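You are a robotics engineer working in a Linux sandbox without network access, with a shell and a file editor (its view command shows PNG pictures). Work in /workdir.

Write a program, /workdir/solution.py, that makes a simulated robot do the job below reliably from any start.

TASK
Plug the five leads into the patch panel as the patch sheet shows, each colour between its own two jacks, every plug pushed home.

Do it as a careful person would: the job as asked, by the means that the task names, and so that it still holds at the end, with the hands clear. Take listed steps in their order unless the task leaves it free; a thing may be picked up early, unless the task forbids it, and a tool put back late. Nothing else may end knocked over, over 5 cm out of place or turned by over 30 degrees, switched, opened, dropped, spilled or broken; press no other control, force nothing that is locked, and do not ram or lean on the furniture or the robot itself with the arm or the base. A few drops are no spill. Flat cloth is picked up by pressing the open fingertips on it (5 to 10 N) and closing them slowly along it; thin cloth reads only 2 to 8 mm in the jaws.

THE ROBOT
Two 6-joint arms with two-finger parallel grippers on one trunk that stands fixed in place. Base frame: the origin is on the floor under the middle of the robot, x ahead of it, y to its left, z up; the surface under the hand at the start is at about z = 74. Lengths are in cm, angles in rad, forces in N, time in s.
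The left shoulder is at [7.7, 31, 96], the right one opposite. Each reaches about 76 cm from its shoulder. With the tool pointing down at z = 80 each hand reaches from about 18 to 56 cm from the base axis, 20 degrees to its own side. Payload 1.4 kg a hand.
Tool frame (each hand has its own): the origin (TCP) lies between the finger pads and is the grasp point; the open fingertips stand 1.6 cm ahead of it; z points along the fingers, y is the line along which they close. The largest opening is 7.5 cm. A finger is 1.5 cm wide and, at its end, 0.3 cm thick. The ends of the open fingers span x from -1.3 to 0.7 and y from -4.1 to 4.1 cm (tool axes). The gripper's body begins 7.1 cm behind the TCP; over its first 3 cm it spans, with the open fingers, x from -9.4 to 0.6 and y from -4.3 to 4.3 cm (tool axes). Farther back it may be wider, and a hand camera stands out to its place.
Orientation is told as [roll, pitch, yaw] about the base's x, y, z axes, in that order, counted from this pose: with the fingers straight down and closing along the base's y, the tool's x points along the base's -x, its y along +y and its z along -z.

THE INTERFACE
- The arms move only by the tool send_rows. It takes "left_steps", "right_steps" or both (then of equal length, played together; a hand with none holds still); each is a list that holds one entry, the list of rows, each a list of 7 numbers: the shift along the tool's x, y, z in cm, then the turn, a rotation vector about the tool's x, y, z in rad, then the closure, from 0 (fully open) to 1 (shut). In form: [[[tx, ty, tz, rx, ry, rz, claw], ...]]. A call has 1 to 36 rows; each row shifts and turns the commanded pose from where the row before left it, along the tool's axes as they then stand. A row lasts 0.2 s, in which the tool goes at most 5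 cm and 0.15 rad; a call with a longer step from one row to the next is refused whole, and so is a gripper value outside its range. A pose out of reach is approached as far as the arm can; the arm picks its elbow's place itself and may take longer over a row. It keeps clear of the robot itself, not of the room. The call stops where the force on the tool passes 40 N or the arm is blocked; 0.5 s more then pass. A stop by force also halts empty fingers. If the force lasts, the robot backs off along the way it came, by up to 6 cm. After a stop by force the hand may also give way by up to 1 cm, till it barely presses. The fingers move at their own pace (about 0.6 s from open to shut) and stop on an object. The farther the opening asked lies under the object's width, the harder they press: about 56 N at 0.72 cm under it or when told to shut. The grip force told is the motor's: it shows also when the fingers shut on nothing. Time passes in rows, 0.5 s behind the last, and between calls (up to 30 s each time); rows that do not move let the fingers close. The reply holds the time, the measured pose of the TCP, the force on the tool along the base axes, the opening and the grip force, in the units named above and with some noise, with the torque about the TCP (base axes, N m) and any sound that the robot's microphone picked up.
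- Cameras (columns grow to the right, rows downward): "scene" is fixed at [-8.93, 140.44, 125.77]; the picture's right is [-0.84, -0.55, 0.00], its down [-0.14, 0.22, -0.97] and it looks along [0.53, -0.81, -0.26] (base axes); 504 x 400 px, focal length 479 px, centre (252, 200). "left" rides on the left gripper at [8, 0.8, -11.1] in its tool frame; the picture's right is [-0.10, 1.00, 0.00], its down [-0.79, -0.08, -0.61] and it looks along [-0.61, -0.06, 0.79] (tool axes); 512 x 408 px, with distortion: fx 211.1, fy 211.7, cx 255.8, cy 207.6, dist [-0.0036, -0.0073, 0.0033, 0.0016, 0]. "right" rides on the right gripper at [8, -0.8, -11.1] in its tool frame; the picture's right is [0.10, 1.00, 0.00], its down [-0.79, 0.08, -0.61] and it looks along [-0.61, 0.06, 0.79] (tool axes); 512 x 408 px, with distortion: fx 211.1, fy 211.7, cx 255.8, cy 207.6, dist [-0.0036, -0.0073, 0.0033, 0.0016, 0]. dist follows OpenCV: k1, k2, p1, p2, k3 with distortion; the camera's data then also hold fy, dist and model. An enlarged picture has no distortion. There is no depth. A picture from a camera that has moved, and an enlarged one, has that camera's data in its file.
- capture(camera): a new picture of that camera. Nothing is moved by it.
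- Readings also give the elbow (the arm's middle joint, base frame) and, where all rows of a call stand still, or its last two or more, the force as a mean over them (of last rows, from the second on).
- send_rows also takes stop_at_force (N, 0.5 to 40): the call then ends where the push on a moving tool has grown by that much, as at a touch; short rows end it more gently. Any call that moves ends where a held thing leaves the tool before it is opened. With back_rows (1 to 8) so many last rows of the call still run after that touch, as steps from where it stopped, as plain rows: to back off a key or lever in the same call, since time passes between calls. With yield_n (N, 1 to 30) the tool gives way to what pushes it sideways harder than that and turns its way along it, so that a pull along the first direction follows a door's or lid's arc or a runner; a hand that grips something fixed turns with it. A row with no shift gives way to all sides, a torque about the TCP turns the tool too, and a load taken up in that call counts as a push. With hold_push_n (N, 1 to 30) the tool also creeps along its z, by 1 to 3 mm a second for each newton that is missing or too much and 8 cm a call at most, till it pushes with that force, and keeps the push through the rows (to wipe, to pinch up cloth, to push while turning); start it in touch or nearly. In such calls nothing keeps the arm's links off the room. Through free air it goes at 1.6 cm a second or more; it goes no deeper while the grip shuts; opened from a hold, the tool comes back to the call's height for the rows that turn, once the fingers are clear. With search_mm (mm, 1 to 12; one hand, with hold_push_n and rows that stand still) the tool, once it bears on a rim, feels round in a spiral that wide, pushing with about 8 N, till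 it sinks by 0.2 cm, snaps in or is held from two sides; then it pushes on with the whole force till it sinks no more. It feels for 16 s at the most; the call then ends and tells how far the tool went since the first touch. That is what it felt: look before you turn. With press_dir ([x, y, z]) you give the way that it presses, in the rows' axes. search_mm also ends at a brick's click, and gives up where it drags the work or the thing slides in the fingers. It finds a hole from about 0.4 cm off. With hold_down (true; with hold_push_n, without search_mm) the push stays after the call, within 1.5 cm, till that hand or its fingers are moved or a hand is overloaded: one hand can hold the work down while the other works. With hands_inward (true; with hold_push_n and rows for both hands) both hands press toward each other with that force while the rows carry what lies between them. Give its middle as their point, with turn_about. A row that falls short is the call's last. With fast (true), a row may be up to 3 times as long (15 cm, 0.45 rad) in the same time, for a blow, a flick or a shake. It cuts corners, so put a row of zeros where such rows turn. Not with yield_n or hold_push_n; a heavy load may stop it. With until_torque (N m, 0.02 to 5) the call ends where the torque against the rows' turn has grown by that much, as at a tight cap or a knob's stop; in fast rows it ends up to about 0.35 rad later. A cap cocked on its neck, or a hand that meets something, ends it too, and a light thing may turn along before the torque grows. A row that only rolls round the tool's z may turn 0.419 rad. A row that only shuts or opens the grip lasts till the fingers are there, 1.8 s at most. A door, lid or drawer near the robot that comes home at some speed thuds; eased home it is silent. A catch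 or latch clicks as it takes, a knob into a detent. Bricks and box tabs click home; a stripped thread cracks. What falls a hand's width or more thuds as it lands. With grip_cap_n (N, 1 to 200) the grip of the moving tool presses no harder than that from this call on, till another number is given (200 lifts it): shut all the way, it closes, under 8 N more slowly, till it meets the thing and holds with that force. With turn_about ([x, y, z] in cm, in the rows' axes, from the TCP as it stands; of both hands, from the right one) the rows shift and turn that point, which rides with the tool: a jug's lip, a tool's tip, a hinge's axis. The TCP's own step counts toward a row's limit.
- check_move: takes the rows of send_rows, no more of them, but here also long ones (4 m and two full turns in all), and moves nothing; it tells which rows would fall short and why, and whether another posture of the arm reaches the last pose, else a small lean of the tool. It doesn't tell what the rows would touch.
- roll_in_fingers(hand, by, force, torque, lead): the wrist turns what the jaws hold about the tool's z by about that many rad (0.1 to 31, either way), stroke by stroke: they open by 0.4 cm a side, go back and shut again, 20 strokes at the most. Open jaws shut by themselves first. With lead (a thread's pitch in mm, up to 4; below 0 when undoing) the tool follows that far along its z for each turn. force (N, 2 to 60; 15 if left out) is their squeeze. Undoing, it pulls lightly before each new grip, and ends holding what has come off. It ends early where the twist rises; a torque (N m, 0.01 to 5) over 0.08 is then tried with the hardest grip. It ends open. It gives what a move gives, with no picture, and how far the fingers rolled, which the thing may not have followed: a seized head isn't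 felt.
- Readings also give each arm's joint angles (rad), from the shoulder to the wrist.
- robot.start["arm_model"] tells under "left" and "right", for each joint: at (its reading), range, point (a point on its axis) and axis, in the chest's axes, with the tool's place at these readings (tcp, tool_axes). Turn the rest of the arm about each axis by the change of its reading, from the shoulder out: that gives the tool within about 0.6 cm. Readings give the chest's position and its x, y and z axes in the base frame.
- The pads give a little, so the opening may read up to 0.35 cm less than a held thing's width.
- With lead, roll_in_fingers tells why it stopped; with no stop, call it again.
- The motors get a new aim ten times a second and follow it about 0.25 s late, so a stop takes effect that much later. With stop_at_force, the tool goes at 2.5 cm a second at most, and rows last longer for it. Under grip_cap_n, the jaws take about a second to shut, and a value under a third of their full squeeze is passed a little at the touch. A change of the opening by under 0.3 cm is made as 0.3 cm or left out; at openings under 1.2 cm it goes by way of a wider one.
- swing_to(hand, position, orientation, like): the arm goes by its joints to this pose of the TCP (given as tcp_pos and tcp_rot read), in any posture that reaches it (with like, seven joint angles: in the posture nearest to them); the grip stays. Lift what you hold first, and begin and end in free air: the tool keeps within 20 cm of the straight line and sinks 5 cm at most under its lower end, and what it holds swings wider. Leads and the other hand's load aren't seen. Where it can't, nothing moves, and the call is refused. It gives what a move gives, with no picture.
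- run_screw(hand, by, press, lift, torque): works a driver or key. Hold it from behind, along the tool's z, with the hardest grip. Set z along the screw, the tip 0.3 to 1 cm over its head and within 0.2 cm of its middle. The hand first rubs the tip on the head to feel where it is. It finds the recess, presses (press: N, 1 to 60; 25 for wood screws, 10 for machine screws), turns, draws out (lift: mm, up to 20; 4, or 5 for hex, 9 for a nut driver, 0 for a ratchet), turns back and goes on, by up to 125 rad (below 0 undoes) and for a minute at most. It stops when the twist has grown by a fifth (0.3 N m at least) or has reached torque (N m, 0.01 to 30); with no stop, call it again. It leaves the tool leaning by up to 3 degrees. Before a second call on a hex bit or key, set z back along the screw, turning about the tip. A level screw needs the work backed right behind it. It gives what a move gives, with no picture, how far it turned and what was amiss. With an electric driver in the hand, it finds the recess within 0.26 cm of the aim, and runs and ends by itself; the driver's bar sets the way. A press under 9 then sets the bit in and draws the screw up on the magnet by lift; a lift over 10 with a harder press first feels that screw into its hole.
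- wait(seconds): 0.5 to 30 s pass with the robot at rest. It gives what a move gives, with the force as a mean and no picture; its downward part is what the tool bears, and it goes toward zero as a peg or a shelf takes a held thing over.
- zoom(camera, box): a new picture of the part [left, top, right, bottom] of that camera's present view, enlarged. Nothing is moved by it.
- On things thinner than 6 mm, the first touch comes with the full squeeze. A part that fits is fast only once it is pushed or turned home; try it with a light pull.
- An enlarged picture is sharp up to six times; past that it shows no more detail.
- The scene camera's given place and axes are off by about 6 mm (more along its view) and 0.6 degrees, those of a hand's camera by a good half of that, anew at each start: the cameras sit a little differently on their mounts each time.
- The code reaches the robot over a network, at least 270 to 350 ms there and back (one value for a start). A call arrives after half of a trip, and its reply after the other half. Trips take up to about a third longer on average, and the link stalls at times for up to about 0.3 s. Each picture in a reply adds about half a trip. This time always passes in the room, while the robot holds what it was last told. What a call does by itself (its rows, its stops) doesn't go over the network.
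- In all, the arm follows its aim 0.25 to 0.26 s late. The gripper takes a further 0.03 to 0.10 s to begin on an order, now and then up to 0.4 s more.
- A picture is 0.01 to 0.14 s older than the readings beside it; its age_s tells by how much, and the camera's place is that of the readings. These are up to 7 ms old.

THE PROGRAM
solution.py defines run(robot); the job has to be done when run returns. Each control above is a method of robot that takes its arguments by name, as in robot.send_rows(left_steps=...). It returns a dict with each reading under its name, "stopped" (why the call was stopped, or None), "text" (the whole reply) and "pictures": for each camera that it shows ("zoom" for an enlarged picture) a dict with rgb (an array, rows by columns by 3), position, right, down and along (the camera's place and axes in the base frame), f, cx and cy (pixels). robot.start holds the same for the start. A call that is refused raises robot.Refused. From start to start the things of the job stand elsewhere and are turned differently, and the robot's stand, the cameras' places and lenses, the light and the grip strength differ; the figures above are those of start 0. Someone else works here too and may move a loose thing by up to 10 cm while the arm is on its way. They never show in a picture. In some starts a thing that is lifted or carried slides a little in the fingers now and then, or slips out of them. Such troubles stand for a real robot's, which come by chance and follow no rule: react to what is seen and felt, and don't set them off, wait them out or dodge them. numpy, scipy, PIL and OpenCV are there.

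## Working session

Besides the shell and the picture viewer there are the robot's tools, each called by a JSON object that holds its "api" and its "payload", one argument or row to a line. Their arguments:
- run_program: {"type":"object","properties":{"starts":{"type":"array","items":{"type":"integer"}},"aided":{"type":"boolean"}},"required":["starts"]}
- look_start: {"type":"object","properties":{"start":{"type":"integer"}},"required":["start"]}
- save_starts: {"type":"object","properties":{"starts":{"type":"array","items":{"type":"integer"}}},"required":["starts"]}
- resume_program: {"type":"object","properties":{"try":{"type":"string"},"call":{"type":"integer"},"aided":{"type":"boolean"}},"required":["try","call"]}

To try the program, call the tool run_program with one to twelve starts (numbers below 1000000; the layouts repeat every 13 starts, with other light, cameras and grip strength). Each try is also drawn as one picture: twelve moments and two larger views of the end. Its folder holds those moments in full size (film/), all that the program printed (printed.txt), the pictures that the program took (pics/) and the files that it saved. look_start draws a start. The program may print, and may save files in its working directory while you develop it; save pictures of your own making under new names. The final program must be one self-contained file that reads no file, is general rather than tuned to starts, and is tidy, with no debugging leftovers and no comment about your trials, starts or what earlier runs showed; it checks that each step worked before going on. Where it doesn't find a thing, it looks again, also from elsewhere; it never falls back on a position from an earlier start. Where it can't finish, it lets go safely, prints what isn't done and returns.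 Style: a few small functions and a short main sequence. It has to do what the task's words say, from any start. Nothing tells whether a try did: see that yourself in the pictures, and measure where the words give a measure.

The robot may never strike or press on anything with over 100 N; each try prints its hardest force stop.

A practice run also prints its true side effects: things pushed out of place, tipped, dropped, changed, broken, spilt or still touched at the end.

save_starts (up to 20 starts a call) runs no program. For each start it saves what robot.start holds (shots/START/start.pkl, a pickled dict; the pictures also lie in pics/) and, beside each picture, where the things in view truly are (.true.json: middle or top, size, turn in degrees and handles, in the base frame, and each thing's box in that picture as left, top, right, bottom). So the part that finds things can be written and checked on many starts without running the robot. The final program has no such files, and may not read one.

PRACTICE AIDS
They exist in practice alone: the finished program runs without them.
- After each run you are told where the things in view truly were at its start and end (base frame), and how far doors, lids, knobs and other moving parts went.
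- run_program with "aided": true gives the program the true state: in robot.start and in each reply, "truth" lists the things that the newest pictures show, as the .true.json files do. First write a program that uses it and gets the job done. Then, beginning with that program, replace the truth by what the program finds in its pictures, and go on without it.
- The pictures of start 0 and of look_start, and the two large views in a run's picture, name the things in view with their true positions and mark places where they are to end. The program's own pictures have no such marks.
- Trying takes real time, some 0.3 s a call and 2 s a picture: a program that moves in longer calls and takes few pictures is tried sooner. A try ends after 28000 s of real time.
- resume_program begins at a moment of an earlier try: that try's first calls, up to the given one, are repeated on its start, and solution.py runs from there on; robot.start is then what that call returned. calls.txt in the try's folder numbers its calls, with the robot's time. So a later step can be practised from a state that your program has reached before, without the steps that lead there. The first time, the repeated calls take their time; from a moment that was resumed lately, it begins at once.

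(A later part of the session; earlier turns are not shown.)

```bash
cd /workdir && wc -l dev/*.py && cat dev/core.py
```

```text
   543 dev/act.py
    56 dev/base.py
    20 dev/cal.py
   309 dev/core.py
   300 dev/core_old.py
    94 dev/dbg.py
    20 dev/e2.py
    21 dev/e3.py
    55 dev/e4.py
    31 dev/e5.py
    59 dev/e6.py
    64 dev/e7.py
    74 dev/e8.py
    16 dev/r1.py
    21 dev/r2.py
    22 dev/r3.py
     3 dev/r4.py
     6 dev/r5.py
   209 dev/see.py
   143 dev/see_old.py
    36 dev/vis.py
    38 dev/x1.py
  2140 total
from functools import lru_cache
from itertools import product

import cv2
import numpy as np
from scipy.optimize import least_squares
from scipy.spatial.transform import Rotation

HANDS = ("left", "right")
TABLE = 74.0
UP = np.array([0.0, 0.0, 1.0])
JOINTS = [0, 1, 3, 4, 5, 6]
STIFFNESS = np.array([8000, 8000, 8000, 1000, 1000, 1000])
LEAST_ELBOW = 0.42
GRIP = np.array([0.1, 0.0, 1.0])
JACKS = np.array([[0, 19.25 - 7 * i, 7.0] for i in range(6)] + [[0, 15.75 - 7 * i, 3.6] for i in range(6)])
FINGERTIP = np.array([0.55, 0.0, 1.55])
OPEN_TIPS = FINGERTIP + [[0, -3.9, 0], [0, 3.9, 0]]


def turn(vector):
    return cv2.Rodrigues(np.array(vector, float))[0]


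def turn_of(matrix):
    return Rotation.from_matrix(matrix).as_rotvec()


def frame(origin, axes=np.eye(3)):
    pose = np.eye(4)
    pose[:3, :3], pose[:3, 3] = axes, origin
    return pose


def apply(pose, points):
    return np.asarray(points, float) @ pose[:3, :3].T + pose[:3, 3]


def wrap(angle):
    return (angle + np.pi) % (2 * np.pi) - np.pi


def heading(yaw):
    return np.array([np.cos(yaw), np.sin(yaw), 0.0])


def tool_axes(roll, pitch, yaw):
    return Rotation.from_euler("xyz", [roll, pitch, yaw]).as_matrix() @ np.diag([-1.0, 1.0, -1.0])


def tool_pose(spot):
    """A spot is [x, y, z, roll, pitch, yaw] of the TCP."""
    return frame(spot[:3], tool_axes(*spot[3:]))


def spot_of(pose):
    return np.r_[pose[:3, 3], Rotation.from_matrix(pose[:3, :3] @ np.diag([-1.0, 1.0, -1.0])).as_euler("xyz")]


def camera_pose(picture):
    axes = np.array([picture["right"], picture["down"], picture["along"]]).T
    return frame(picture["position"], Rotation.from_matrix(axes).as_matrix())


class View:
    """An undistorted picture with the pose of its camera."""

    def __init__(self, picture, arm):
        self.rgb, self.arm, self.joints = picture["rgb"], arm, arm.joints
        self.f, self.centre = picture["f"], np.array([picture["cx"], picture["cy"]]) - 0.5
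        self.read_tool = camera_pose(picture) @ np.linalg.inv(arm.mount)
        self.slack = np.linalg.inv(arm.forward(self.joints)[0]) @ self.read_tool
        self.place(arm.error)

    def place(self, error):
        self.tool = frame(error[12:]) @ self.arm.forward(self.joints + error[:6])[0] @ self.slack
        self.pose = self.tool @ self.arm.mount @ frame(error[6:9], turn(error[9:12]))

    def project(self, points):
        local = (np.asarray(points, float) - self.pose[:3, 3]) @ self.pose[:3, :3]
        return self.f * local[..., :2] / np.maximum(local[..., 2:], 1e-2) + self.centre

    def sample(self, points, image=None):
        uv = np.clip(self.project(points), -9, 9999).astype(np.float32)
        return cv2.remap(self.rgb if image is None else image, uv[..., 0], uv[..., 1], cv2.INTER_LINEAR)


class Arm:
    """One arm: its kinematics, the errors of its joints and camera, and its moves in true coordinates."""

    def __init__(self, robot, side):
        self.robot, self.side, self.sign = robot, side, 1 if side == "left" else -1
        model = robot.start["arm_model"][side]
        chest = frame(robot.start["chest position"], np.array(robot.start["chest axes"]).T)
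        self.zero, self.limits = np.array(model["at"])[JOINTS], np.array(model["range"])[JOINTS] + [0.06, -0.06]
        self.limits[2, 0] = LEAST_ELBOW
        self.points = apply(chest, np.array(model["point"])[JOINTS])
        self.axes = np.array(model["axis"])[JOINTS] @ chest[:3, :3].T
        self.axes /= np.linalg.norm(self.axes, axis=1)[:, None]
        self.home = chest @ frame(model["tcp"], Rotation.from_matrix(np.array(model["tool_axes"]).T).as_matrix())
        self.error, self.opening, self.heard, self.grey = np.zeros(15), 7.5, "", np.ones(3)
        self.note(robot.start)
        self.command = self.read
        self.mount = np.linalg.inv(self.read) @ camera_pose(robot.start["pictures"][side])
        self.lens = robot.start["pictures"][side]

    def note(self, reply):
        self.reply = reply
        self.read = tool_pose(np.r_[reply[self.side + "_tcp_pos"], reply[self.side + "_tcp_rot"]])
        self.joints = np.array(reply[self.side + "_joint angles"])[JOINTS]
        self.width = reply[self.side + "_gripper_width"]
        self.heard += str(reply.get("heard", ""))

    def forward(self, joints):
        pose, axes, points = np.eye(4), [], []
        for axis, point, angle in zip(self.axes, self.points, joints - self.zero):
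            axes.append(pose[:3, :3] @ axis)
            points.append(pose[:3, :3] @ point + pose[:3, 3])
            step = turn(axis * angle)
            pose = pose @ frame(point - step @ point, step)
        return pose @ self.home, np.array(axes), np.array(points)

    def solve(self, pose, joints=None):
        """The joint readings that bring the true tool nearest to this pose, and whether it gets there."""
        if joints is None:
            bearing = np.arctan2(*(pose[:3, 3] - self.points[0])[1::-1])
            joints = np.array([-self.sign * bearing, 0.4, 1.7, 0.4, 1.57, self.sign * wrap(spot_of(pose)[5] - bearing)])
        for _ in range(25):
            joints = np.clip(joints, self.limits[:, 0], self.limits[:, 1])
            now, axes, points = self.forward(joints + self.error[:6])
            miss = np.r_[pose[:3, 3] - self.error[12:] - now[:3, 3], 12 * cv2.Rodrigues(pose[:3, :3] @ now[:3, :3].T)[0].ravel()]
            if np.linalg.norm(miss) < 0.01:
                return joints, True
            jacobian = np.vstack([np.cross(axes, now[:3, 3] - points).T, 12 * axes.T])
            pull = jacobian.T @ miss
            jacobian[:, np.where(pull > 0, joints >= self.limits[:, 1], joints <= self.limits[:, 0])] = 0
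            step = np.linalg.solve(jacobian.T @ jacobian + 0.5 * np.eye(6), jacobian.T @ miss)
            joints = joints + step / max(1, np.abs(step).max() / 0.4)
        return np.clip(joints, self.limits[:, 0], self.limits[:, 1]), False

    def pose(self):
        slack = np.linalg.inv(self.forward(self.joints)[0]) @ self.read
        return frame(self.error[12:]) @ self.forward(self.joints + self.error[:6])[0] @ slack

    def rows(self, poses, pace):
        rows, last = [], self.command
        for pose in poses:
            step = np.linalg.inv(last) @ pose
            spin = turn_of(step[:3, :3])
            count = int(max(np.linalg.norm(step[:3, 3]) / pace, np.linalg.norm(spin) / 0.145)) + 1
            for i in range(count):
                shift = turn(-spin * i / count) @ step[:3, 3] / count
                rows.append([float(v) for v in (*shift, *spin / count, 1 - self.opening / 7.5)])
            last = pose
        return rows

    def send(self, poses, pace=4.9):
        """Command these poses, in rows no longer than pace; False if the arm was stopped or fell short."""
        rows = self.rows(poses, pace)
        for first in range(0, len(rows), 36):
            self.note(self.robot.send_rows(**{self.side + "_steps": [rows[first:first + 36]]}))
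            if self.reply["stopped"] or "out of reach" in self.reply["text"] or "now the measured" in self.reply["text"]:
                self.command = self.read
                return False
        self.command = poses[-1]
        return True

    def move(self, *goals, step=3.5):
        """Go along straight legs through these poses, or as near to them as the arm can."""
        drift = np.linalg.inv(self.read) @ self.command
        if np.linalg.norm(drift[:3, 3]) > 1.2 or np.linalg.norm(turn_of(drift[:3, :3])) > 0.04:
            self.command = self.read
        here, joints, poses = spot_of(self.pose()), self.joints, []
        for goal in goals:
            leg = spot_of(goal) - here
            count = int(max(np.linalg.norm(leg[:3]) / step, np.linalg.norm(leg[3:]) / 0.11)) + 1
            for share in [*np.arange(1, count) / count, 1, 1]:
                joints = self.solve(tool_pose(here + leg * share), joints)[0]
                poses.append(self.forward(joints)[0])
            here = here + leg
        if self.send(poses):
            return True
        gaps = [np.linalg.norm(goal[:3, 3] - self.pose()[:3, 3]) for goal in goals[:-1]] + [7]
        passed = int(np.argmin(gaps)) + 1
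        return not self.reply["stopped"] and passed < len(goals) and self.move(*goals[passed:], step=step)

    def step_to(self, pose, pace=1.5):
        """A short move that also works off what friction has left."""
        return self.send([self.command @ np.linalg.inv(self.pose()) @ pose] * 2, pace)

    def leaning(self, pose, force):
        """The pose to command so that the soft joints hold the tool at pose while it pushes with force."""
        joints = self.solve(pose, self.joints)[0]
        now, axes, points = self.forward(joints)
        return self.forward(joints + np.cross(axes, apply(now, GRIP) - points) @ force / STIFFNESS)[0]

    def grip(self, opening):
        self.opening = opening
        self.send([self.command] * 2)

    def look(self, points=None, margin=0):
        """A picture of the whole view, or enlarged round these points."""
        height, width = self.lens["rgb"].shape[:2]
        box = [0, 0, width, height]
        if points is not None:
            pose = self.pose() @ self.mount @ frame(self.error[6:9], turn(self.error[9:12]))
            local = apply(np.linalg.inv(pose), np.atleast_2d(points))
            uv = self.lens["f"] * local[:, :2] / np.maximum(local[:, 2:], 1) + [self.lens["cx"], self.lens["cy"]]
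            half = np.clip((np.ptp(uv, axis=0) / 2 + margin) / [width, height], 1 / 12, 0.5).max() * np.array([width, height])
            middle = np.clip((uv.min(0) + uv.max(0)) / 2, half, [width, height] - half)
            box = [*middle - half, *middle + half]
        reply = self.robot.zoom(camera=self.side, box=[int(round(v)) for v in box])
        return View(reply["pictures"]["zoom"], self)


def peaks(score, radius, least):
    """Local maxima as (column, row, score), finer than a pixel."""
    found = []
    tops = (score == cv2.dilate(score, np.ones((2 * radius + 1,) * 2))) & (score > least)
    for y, x in zip(*np.nonzero(tops[1:-1, 1:-1])):
        row, column = score[y + 1, x:x + 3], score[y:y + 3, x + 1]
        shift = [(v[2] - v[0]) / (2 * (2 * v[1] - v[0] - v[2]) + 1e-9) for v in (row, column)]
        found.append([x + 1 + shift[0], y + 1 + shift[1], row[1]])
    return np.array(found).reshape(-1, 3)


def upright_grid(plane, ys, zs):
    """Points on the plane x = 0 of this frame, in rows of equal z."""
    return apply(plane, np.stack(np.broadcast_arrays(0.0, ys[None], zs[:, None]), -1))


def round_marks(view, plane, image, radii, least, cell=0.1):
    """Places (y, z) on an upright plane where the image shows a light ring between these radii."""
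    ys, zs = np.arange(-34, 34, cell), np.arange(-9, 19, cell)
    flat = view.sample(upright_grid(plane, ys, zs), image).astype(np.float32)
    half = round(1.4 * radii[1] / cell)
    radius = np.hypot(*np.mgrid[-half:half + 1, -half:half + 1]) * cell
    ring = cv2.GaussianBlur(((radius >= radii[0]) & (radius < radii[1])).astype(np.float32), (0, 0), 0.12 / cell)
    found = peaks(cv2.matchTemplate(flat, ring, cv2.TM_CCOEFF_NORMED), half // 2, least)
    return (found[:, :2] + half) * cell + [ys[0], zs[0]]


def match_pattern(pattern, places, scales=(0.75, 1.3), shift=99.0):
    """Pairs (pattern index, place index) of the best fit of the jacks' pattern among these places."""
    best, best_score = [], 0
    model, seen = pattern @ [1, 1j], places @ [1, 1j]
    full = np.c_[pattern, np.ones(len(pattern))]
    for a, b in np.ndindex(len(seen), len(seen)):
        ratio = (seen[a] - seen[b]) / (model[0] - model[1])
        if not scales[0] < abs(ratio) < scales[1] or abs(np.angle(ratio)) > 0.25:
            continue
        for i in range(len(model)):
            guess = seen[a] + ratio * (model - model[i])
            for gate in (1.2, 1.0, 0.8):
                gaps = np.abs(guess[:, None] - seen)
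                hit = np.flatnonzero(gaps.min(1) < gate * abs(ratio))
                if np.linalg.matrix_rank(full[hit]) == 3 and len(hit) > 3:
                    guess = full @ np.linalg.lstsq(full[hit], seen[gaps[hit].argmin(1)], rcond=None)[0]
            moved = abs((guess - model)[hit].mean()) if len(hit) else np.inf
            score = len(hit) - 0.01 * moved
            if moved < shift and score > best_score:
                best, best_score = list(zip(hit, gaps[hit].argmin(1))), score
    return best


def sight_jacks(view, panel, shift):
    """The jacks seen in a picture, as indices and pixels."""
    places = round_marks(view, panel, view.rgb[..., 2].copy(), (0.35, 1.0), 0.75)
    pairs = np.array(match_pattern(JACKS[:, 1:], places, shift=shift), int).reshape(-1, 2)
    return pairs[:, 0], view.project(apply(panel, np.insert(places[pairs[:, 1]], 0, 0, axis=1)))


def panel_frame(x, y, yaw):
    return frame([x, y, TABLE], turn(UP * yaw))


def sight_fingertips(view):
    """The pixels of the two open fingertips, dark against the table, or None."""
    value, pixels = cv2.GaussianBlur(view.rgb.max(2), (0, 0), 1).astype(float), []
    reach = int(0.075 * view.f)
    for u, v in view.project(apply(view.tool, OPEN_TIPS)).astype(int):
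        left, top = max(u - reach, 0), max(v - reach, 0)
        patch = value[top:v + 2 * reach, left:u + reach]
        dark, light = np.percentile(patch, 8), np.percentile(patch[:reach], 25)
        _, labels = cv2.connectedComponents((patch < dark + 0.45 * (light - dark)).astype(np.uint8))
        rows, columns = np.nonzero(labels == np.bincount(labels[-1], labels[-1] > 0).argmax())
        if light < 1.4 * dark or rows.min() < 2:
            return None
        pixels.append([left + columns[rows < rows.min() + 0.006 * view.f].mean(), top + rows.min() - 0.5])
    return np.array(pixels)


def calibrate(arms, sightings, panel):
    """Fit both arms' errors and the panel's pose to sightings of the jacks and of the fingertips."""
    spread = np.tile(np.r_[0.03, 0.02, 0.015, 0.04, 0.04, 0.04, [0.35] * 3, [0.006] * 3, [0.5] * 3], 2)

    def misses(values):
        jacks, out = apply(panel_frame(*values[30:]), JACKS), [values[:30] / spread]
        for view, indices, pixels in sightings:
            view.place(values[:15] if view.arm is arms[0] else values[15:30])
            points = apply(view.tool, OPEN_TIPS) if indices is None else jacks[indices]
            out.append((view.project(points) - pixels).ravel() / view.f / 0.002)
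            out.append((view.tool[:3, 3] - view.read_tool[:3, 3]) / 1.2)
        return np.concatenate(out)

    first = np.r_[arms[0].error, arms[1].error, panel[:2, 3], np.arctan2(panel[1, 0], panel[0, 0])]
    fit = least_squares(misses, first, loss="soft_l1", x_scale=np.r_[spread, 1, 1, 0.03], max_nfev=25)
    arms[0].error, arms[1].error = fit.x[:15], fit.x[15:30]
    return panel_frame(*fit.x[30:])
```

```bash
cd /workdir && cat dev/see.py
```

```text
HUES = {"red": (0, 18), "yellow": (58, 23), "green": (135, 30), "blue": (215, 32)}
COLOURS = [*HUES, "white"]
RADIUS, HALF_BODY, COLLAR, SHAFT = 0.75, 1.6, 2.0, 3.0
CELL = 0.2


def likeness(rgb, grey, colour):
    """How much each pixel looks like a lead of this colour; a lead stands out by about 0.3."""
    balanced = (rgb / (grey / grey.mean())).astype(np.float32) + 4
    if colour == "white":
        return np.log(balanced.min(-1))
    hue, saturation, value = np.moveaxis(cv2.cvtColor(balanced, cv2.COLOR_RGB2HSV), -1, 0)
    off = np.abs((hue - HUES[colour][0] + 180) % 360 - 180) / HUES[colour][1]
    vivid = np.clip(np.minimum(saturation, 2 * saturation - 0.3), 0, 0.6)
    return vivid * np.clip(1.8 - off, 0, 1) * np.clip(value / 40, 0, 1)


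def wiring_in(view, plane, least):
    """Each colour's two jacks as the sheet's diagram shows them, or None."""
    places = round_marks(view, plane, view.rgb.max(2), (0, 0.8), least)
    pairs = dict(match_pattern(JACKS[:, 1:] * [0.87, 0.68], places))
    if len(pairs) < len(JACKS):
        return None
    dots = apply(plane, [[np.r_[0, places[pairs[jack]]] for jack in range(len(JACKS))]])
    rgb = view.sample(dots, cv2.blur(view.rgb, (3, 3)))
    wiring = {c: list(np.flatnonzero(likeness(rgb, view.arm.grey, c)[0] > 0.3)) for c in HUES}
    plain = [jack for jack in np.argsort(-likeness(rgb, view.arm.grey, "white")[0]) if jack not in sum(wiring.values(), [])]
    wiring["white"] = plain[:2]
    return wiring if all(len(jacks) == 2 for jacks in wiring.values()) else None


def ring_shift(view, jack, hole):
    """How far a jack's ring lies from this frame, along its face, judged by the half that faces up."""
    angles = np.linspace(-1.5, 1.5, 21)
    rays = np.stack([0 * angles, np.sin(angles), np.cos(angles)], -1)
    steps = np.arange(-0.8, 0.81, 0.04)
    shifts = upright_grid(np.eye(4), steps, steps).reshape(-1, 3)
    image = np.log(cv2.GaussianBlur(view.rgb.min(2), (0, 0), 1).astype(np.float32) + 10)
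    score = 0
    for light, dark in [(0.92, 1.08)] + [(0.5, 0.3)] * hole:
        inner, outer = (view.sample(apply(jack, shifts[:, None] + r * rays), image) for r in (light, dark))
        score = score + np.tanh((inner - outer) / 0.5).mean(1) / (1 + hole)
    best = score > score.max() - 0.04
    return shifts[best].mean(0) if score.max() > 0.45 else np.zeros(3), score.max()


def plug_frame(x, y, z, yaw, rise=0.0):
    """A plug's frame lies in the middle of its body, with x toward the tip."""
    return frame([x, y, z], turn(UP * yaw) @ turn([0, -rise, 0]))


def yaw_of(pose):
    return np.arctan2(pose[1, 0], pose[0, 0])


def unit(vectors):
    return vectors / np.linalg.norm(vectors, axis=-1, keepdims=True)


def outline(plugs, eye, band, flanks):
    """Pairs of points just inside and just outside these plugs' coloured part as seen from eye."""
    yaw, rise = plugs[:, 3], plugs[:, 4]
    axis = np.stack([np.cos(yaw) * np.cos(rise), np.sin(yaw) * np.cos(rise), np.sin(rise)], -1)
    sight = eye - plugs[:, :3]
    ahead = (sight * axis).sum(1, keepdims=True)
    near = unit(sight - ahead * axis)
    side, onward = np.cross(axis, near), unit(np.cross(np.cross(sight, axis), sight))
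    rim = RADIUS / np.linalg.norm(sight - ahead * axis, axis=1, keepdims=True)
    rear = np.where(ahead < -HALF_BODY, -near, near)
    edges, ends = [], []
    for s in (-1, 1):
        for a in (0.12, 0.4, 0.7, 1.0):
            point = HALF_BODY * axis + RADIUS * (np.cos(a) * near + s * np.sin(a) * side)
            edges.append((point, onward + 0.5 * s * np.sin(a) * side))
            if not flanks and a < 1:
                ends += [(point - 0.06 * onward, point + beyond * onward) for beyond in (0.2, 0.35)]
        for a in (0.85, 1.0, 1.15) if flanks else (0.55, 0.8, 1.05, 1.3):
            point = (0.04 - HALF_BODY) * axis + 0.69 * (np.cos(a) * rear + s * np.sin(a) * side)
            edges.append((point, 0.7 * s * side - onward))
        if flanks:
            flank = s * np.sqrt(np.maximum(1 - rim ** 2, 0)) * side + rim * near
            profile = [(t, RADIUS - 0.01) for t in np.linspace(-1.3, 1.4, 7)] + [(-2.2, 0.37), (-2.6, 0.32)]
            edges += [(t * axis + r * flank, s * side) for t, r in profile]
            ends += [(-2.1 * axis + s * 0.15 * side, t * axis + s * 0.17 * side) for t in (3.2, 4.0)]
    pairs = [(point - band * unit(outward), point + band * unit(outward)) for point, outward in edges] + ends
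    return plugs[:, None, :3] + np.moveaxis(np.array(pairs), 0, 2)


@lru_cache(maxsize=4)
def lead_image(view, colour):
    """The picture's likeness to this colour, left blank where other leads are."""
    others = np.max([likeness(view.rgb, view.arm.grey, other) for other in HUES if other != colour], 0)
    image = cv2.GaussianBlur(likeness(view.rgb, view.arm.grey, colour), (0, 0), 0.7)
    return np.where(cv2.blur(others, (3, 3)) > 0.33, np.nan, image)


def outline_match(view, colour, guess, steps, band, flanks=True):
    """How well (up to 1) the plugs that lie these steps (x, y, z, yaw, rise) from guess suit the picture."""
    pairs = apply(guess, outline(steps, apply(np.linalg.inv(guess), view.pose[:3, 3]), band, flanks))
    inner, outer = (view.sample(points, lead_image(view, colour)) for points in pairs)
    contrast = np.tanh((inner - outer) / 0.2)
    return np.nansum(contrast, 1) / (contrast.shape[1] - 0.6 * np.isnan(contrast).sum(1))


def fit_plug(view, colour, guess, spread, flanks=True):
    """The plug near guess that best suits the picture, and how well; spread is the doubt of each step."""
    pixel = np.linalg.norm(view.pose[:3, 3] - guess[:3, 3]) / view.f
    random, mean, cover = np.random.default_rng(0), np.zeros(5), np.eye(5)
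    for band in np.geomspace(0.4 if flanks else 0.15, max(0.03, 1.2 * pixel), 14):
        steps = random.multivariate_normal(mean, cover, 600)
        cost = (0.004 if flanks else 0.02) * (steps ** 2).sum(1) - outline_match(view, colour, guess, steps * spread, band, flanks)
        best = steps[np.argsort(cost)[:50]]
        mean, cover = best.mean(0), 0.4 * cover + 1.1 * np.cov(best.T)
    quality = outline_match(view, colour, guess, mean[None] * spread, max(0.12, 1.6 * pixel), flanks)[0]
    return guess @ plug_frame(*mean * spread), quality


def in_sight(view, points, panel, boxes):
    """Which points of the table the picture shows from well above, with none of the boxes in the way."""
    eye, uv, inverse = view.pose[:3, 3], view.project(points), np.linalg.inv(panel)
    seen = (uv > 1).all(-1) & (uv < np.array(view.rgb.shape[1::-1]) - 2).all(-1)
    seen &= eye[2] - points[..., 2] > 0.45 * np.linalg.norm(points - eye, axis=-1)
    start, sight = apply(inverse, eye), (points - eye) @ inverse[:3, :3].T + 1e-9
    for low, high in boxes:
        a, b = (low - start) / sight, (high - start) / sight
        seen &= np.minimum(a, b).max(-1) > np.minimum(np.maximum(a, b).min(-1), 1)
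    return seen


def top_view(view, grid, colour):
    """A map over grid of how surely a lead of this colour lies there (0 to 1)."""
    image = likeness(view.sample(grid), view.arm.grey, colour)
    if colour == "white":
        ground = cv2.morphologyEx(cv2.GaussianBlur(image, (0, 0), 1), cv2.MORPH_CLOSE, np.ones((5, 5)))
        ground = cv2.morphologyEx(ground, cv2.MORPH_OPEN, cv2.getStructuringElement(cv2.MORPH_ELLIPSE, (19, 19)))
        return np.clip((image - ground - 0.06) / 0.14, 0, 1)
    return np.clip((image - 0.15) / 0.17, 0, 1)


def plug_stencil(yaw):
    """Weights that respond to a plug's coloured part lying at this yaw, on the map."""
    y, x = np.mgrid[-22:23, -22:23] * CELL
    along, across = x * np.cos(yaw) + y * np.sin(yaw), np.abs(y * np.cos(yaw) - x * np.sin(yaw))
    parts = [(1.0, (np.abs(along) < 1.5) & (across < 0.7)), (0.3, (along < -1.9) & (along > -3.6) & (across < 0.25)),
             (-0.6, (np.abs(along) < 2.2) & (across > 1.2) & (across < 1.7)), (-0.4, (along > 2.3) & (along < 4) & (across < 0.8))]
    return sum(weight * part / part.sum() for weight, part in parts).astype(np.float32)


def fit_either_way(view, colour, guess):
    fits = [fit_plug(view, colour, guess @ plug_frame(0, 0, 0, flip), [0.6, 0.3, 0.05, 0.2, 0.04]) for flip in (0, np.pi)]
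    return max(fits, key=lambda fit: fit[1])


def fit_closely(view, colour, guess):
    """Fit a plug from close by: at the height of guess unless it clearly lies higher."""
    flat, free = (fit_plug(view, colour, guess, [0.6, 0.5, height, 0.12, 0.04]) for height in (0.01, 0.4))
    return free if free[1] > flat[1] + 0.05 and free[0][2, 3] > guess[2, 3] + 0.3 else flat


def fit_cord(view, colour, guess, reach=1.5):
    """The stretch of cord within reach to either side of guess, and how well it suits the picture."""
    steps = np.array(list(product(np.arange(-reach, reach + 0.01, 0.1), np.linspace(-0.5, 0.5, 11))))
    stretches = [guess @ plug_frame(0, aside, 0, yaw) for aside, yaw in steps]
    lines = [np.linspace([-1.5, aside, 0], [1.5, aside, 0], 9) for aside in (0, -0.6, 0.6)]
    middle, left, right = (view.sample([apply(s, line) for s in stretches], lead_image(view, colour)) for line in lines)
    match = np.nan_to_num(np.tanh((middle - np.fmax(left, right)) / 0.12)).mean(1)
    best = np.argmax(match - np.abs(steps) @ [0.05, 0.1])
    return stretches[best], match[best]


def crossed(view, colour, pose, width):
    """Whether another lead lies across a strip this wide along the frame's x."""
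    strip = np.stack(np.meshgrid(np.linspace(-1.6, 1.6, 17), np.linspace(-width / 2, width / 2, 9), 0.0), -1)[:, :, 0]
    return np.isnan(view.sample(apply(pose, strip), lead_image(view, colour))).mean() > 0.05


def free_cord(view, colour, plug):
    """Stretches of this plug's cord that no other lead comes near, each with its distance from the plug."""
    stretch, found = plug_frame(*plug[:2, 3], TABLE + RADIUS, yaw_of(plug)) @ frame([-3.5, 0, 0]), []
    for behind in np.arange(5, 14, 1.5):
        stretch, quality = fit_cord(view, colour, stretch @ frame([-1.5, 0, 0]), 0.5)
        if quality > 0.5 and not crossed(view, colour, stretch, 3):
            found.append((stretch, behind))
    return found


def gap_in(view, colour, seat):
    """How far a plug stands out from its seat: infinite for an empty jack, None if the picture is unclear."""
    ring = seat @ frame([COLLAR, 0, 0])
    steps = np.array([[-gap, y, 0, 0, 0] for gap in np.arange(-0.25, 2.7, 0.05) for y in np.arange(-0.2, 0.21, 0.05)])
    match = outline_match(view, colour, seat @ frame(ring_shift(view, ring, hole=False)[0]), steps, 0.1)
    if match.max() > 0.55:
        return -steps[match > match.max() - 0.02, 0].mean()
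    return np.inf if ring_shift(view, ring, hole=True)[1] > 0.75 else None


def spot_plugs(view, colour, panel, boxes):
    """What may be plugs of this colour lying on the table in a wide picture, the likeliest first."""
    xs, ys = np.arange(14, 70, CELL), panel[1, 3] + np.arange(-62, 62, CELL)
    grid = np.stack(np.broadcast_arrays(xs[None], ys[:, None], TABLE + RADIUS), -1)
    image = (top_view(view, grid, colour) * in_sight(view, grid, panel, boxes)).astype(np.float32)
    yaws = np.linspace(-np.pi, np.pi, 24, endpoint=False)
    scores = np.array([cv2.filter2D(image, -1, plug_stencil(yaw), borderType=cv2.BORDER_CONSTANT) for yaw in yaws])
    tops = sorted(peaks(scores.max(0), 4, 0.5), key=lambda peak: -peak[2])[:12]
    cells = [(round(row), round(column)) for column, row, _ in tops]
    fits = [fit_either_way(view, colour, plug_frame(*grid[cell], yaws[scores[(..., *cell)].argmax()])) for cell in cells]
    return [plug for plug, quality in sorted(fits, key=lambda fit: -fit[1]) if quality > 0.58]
```

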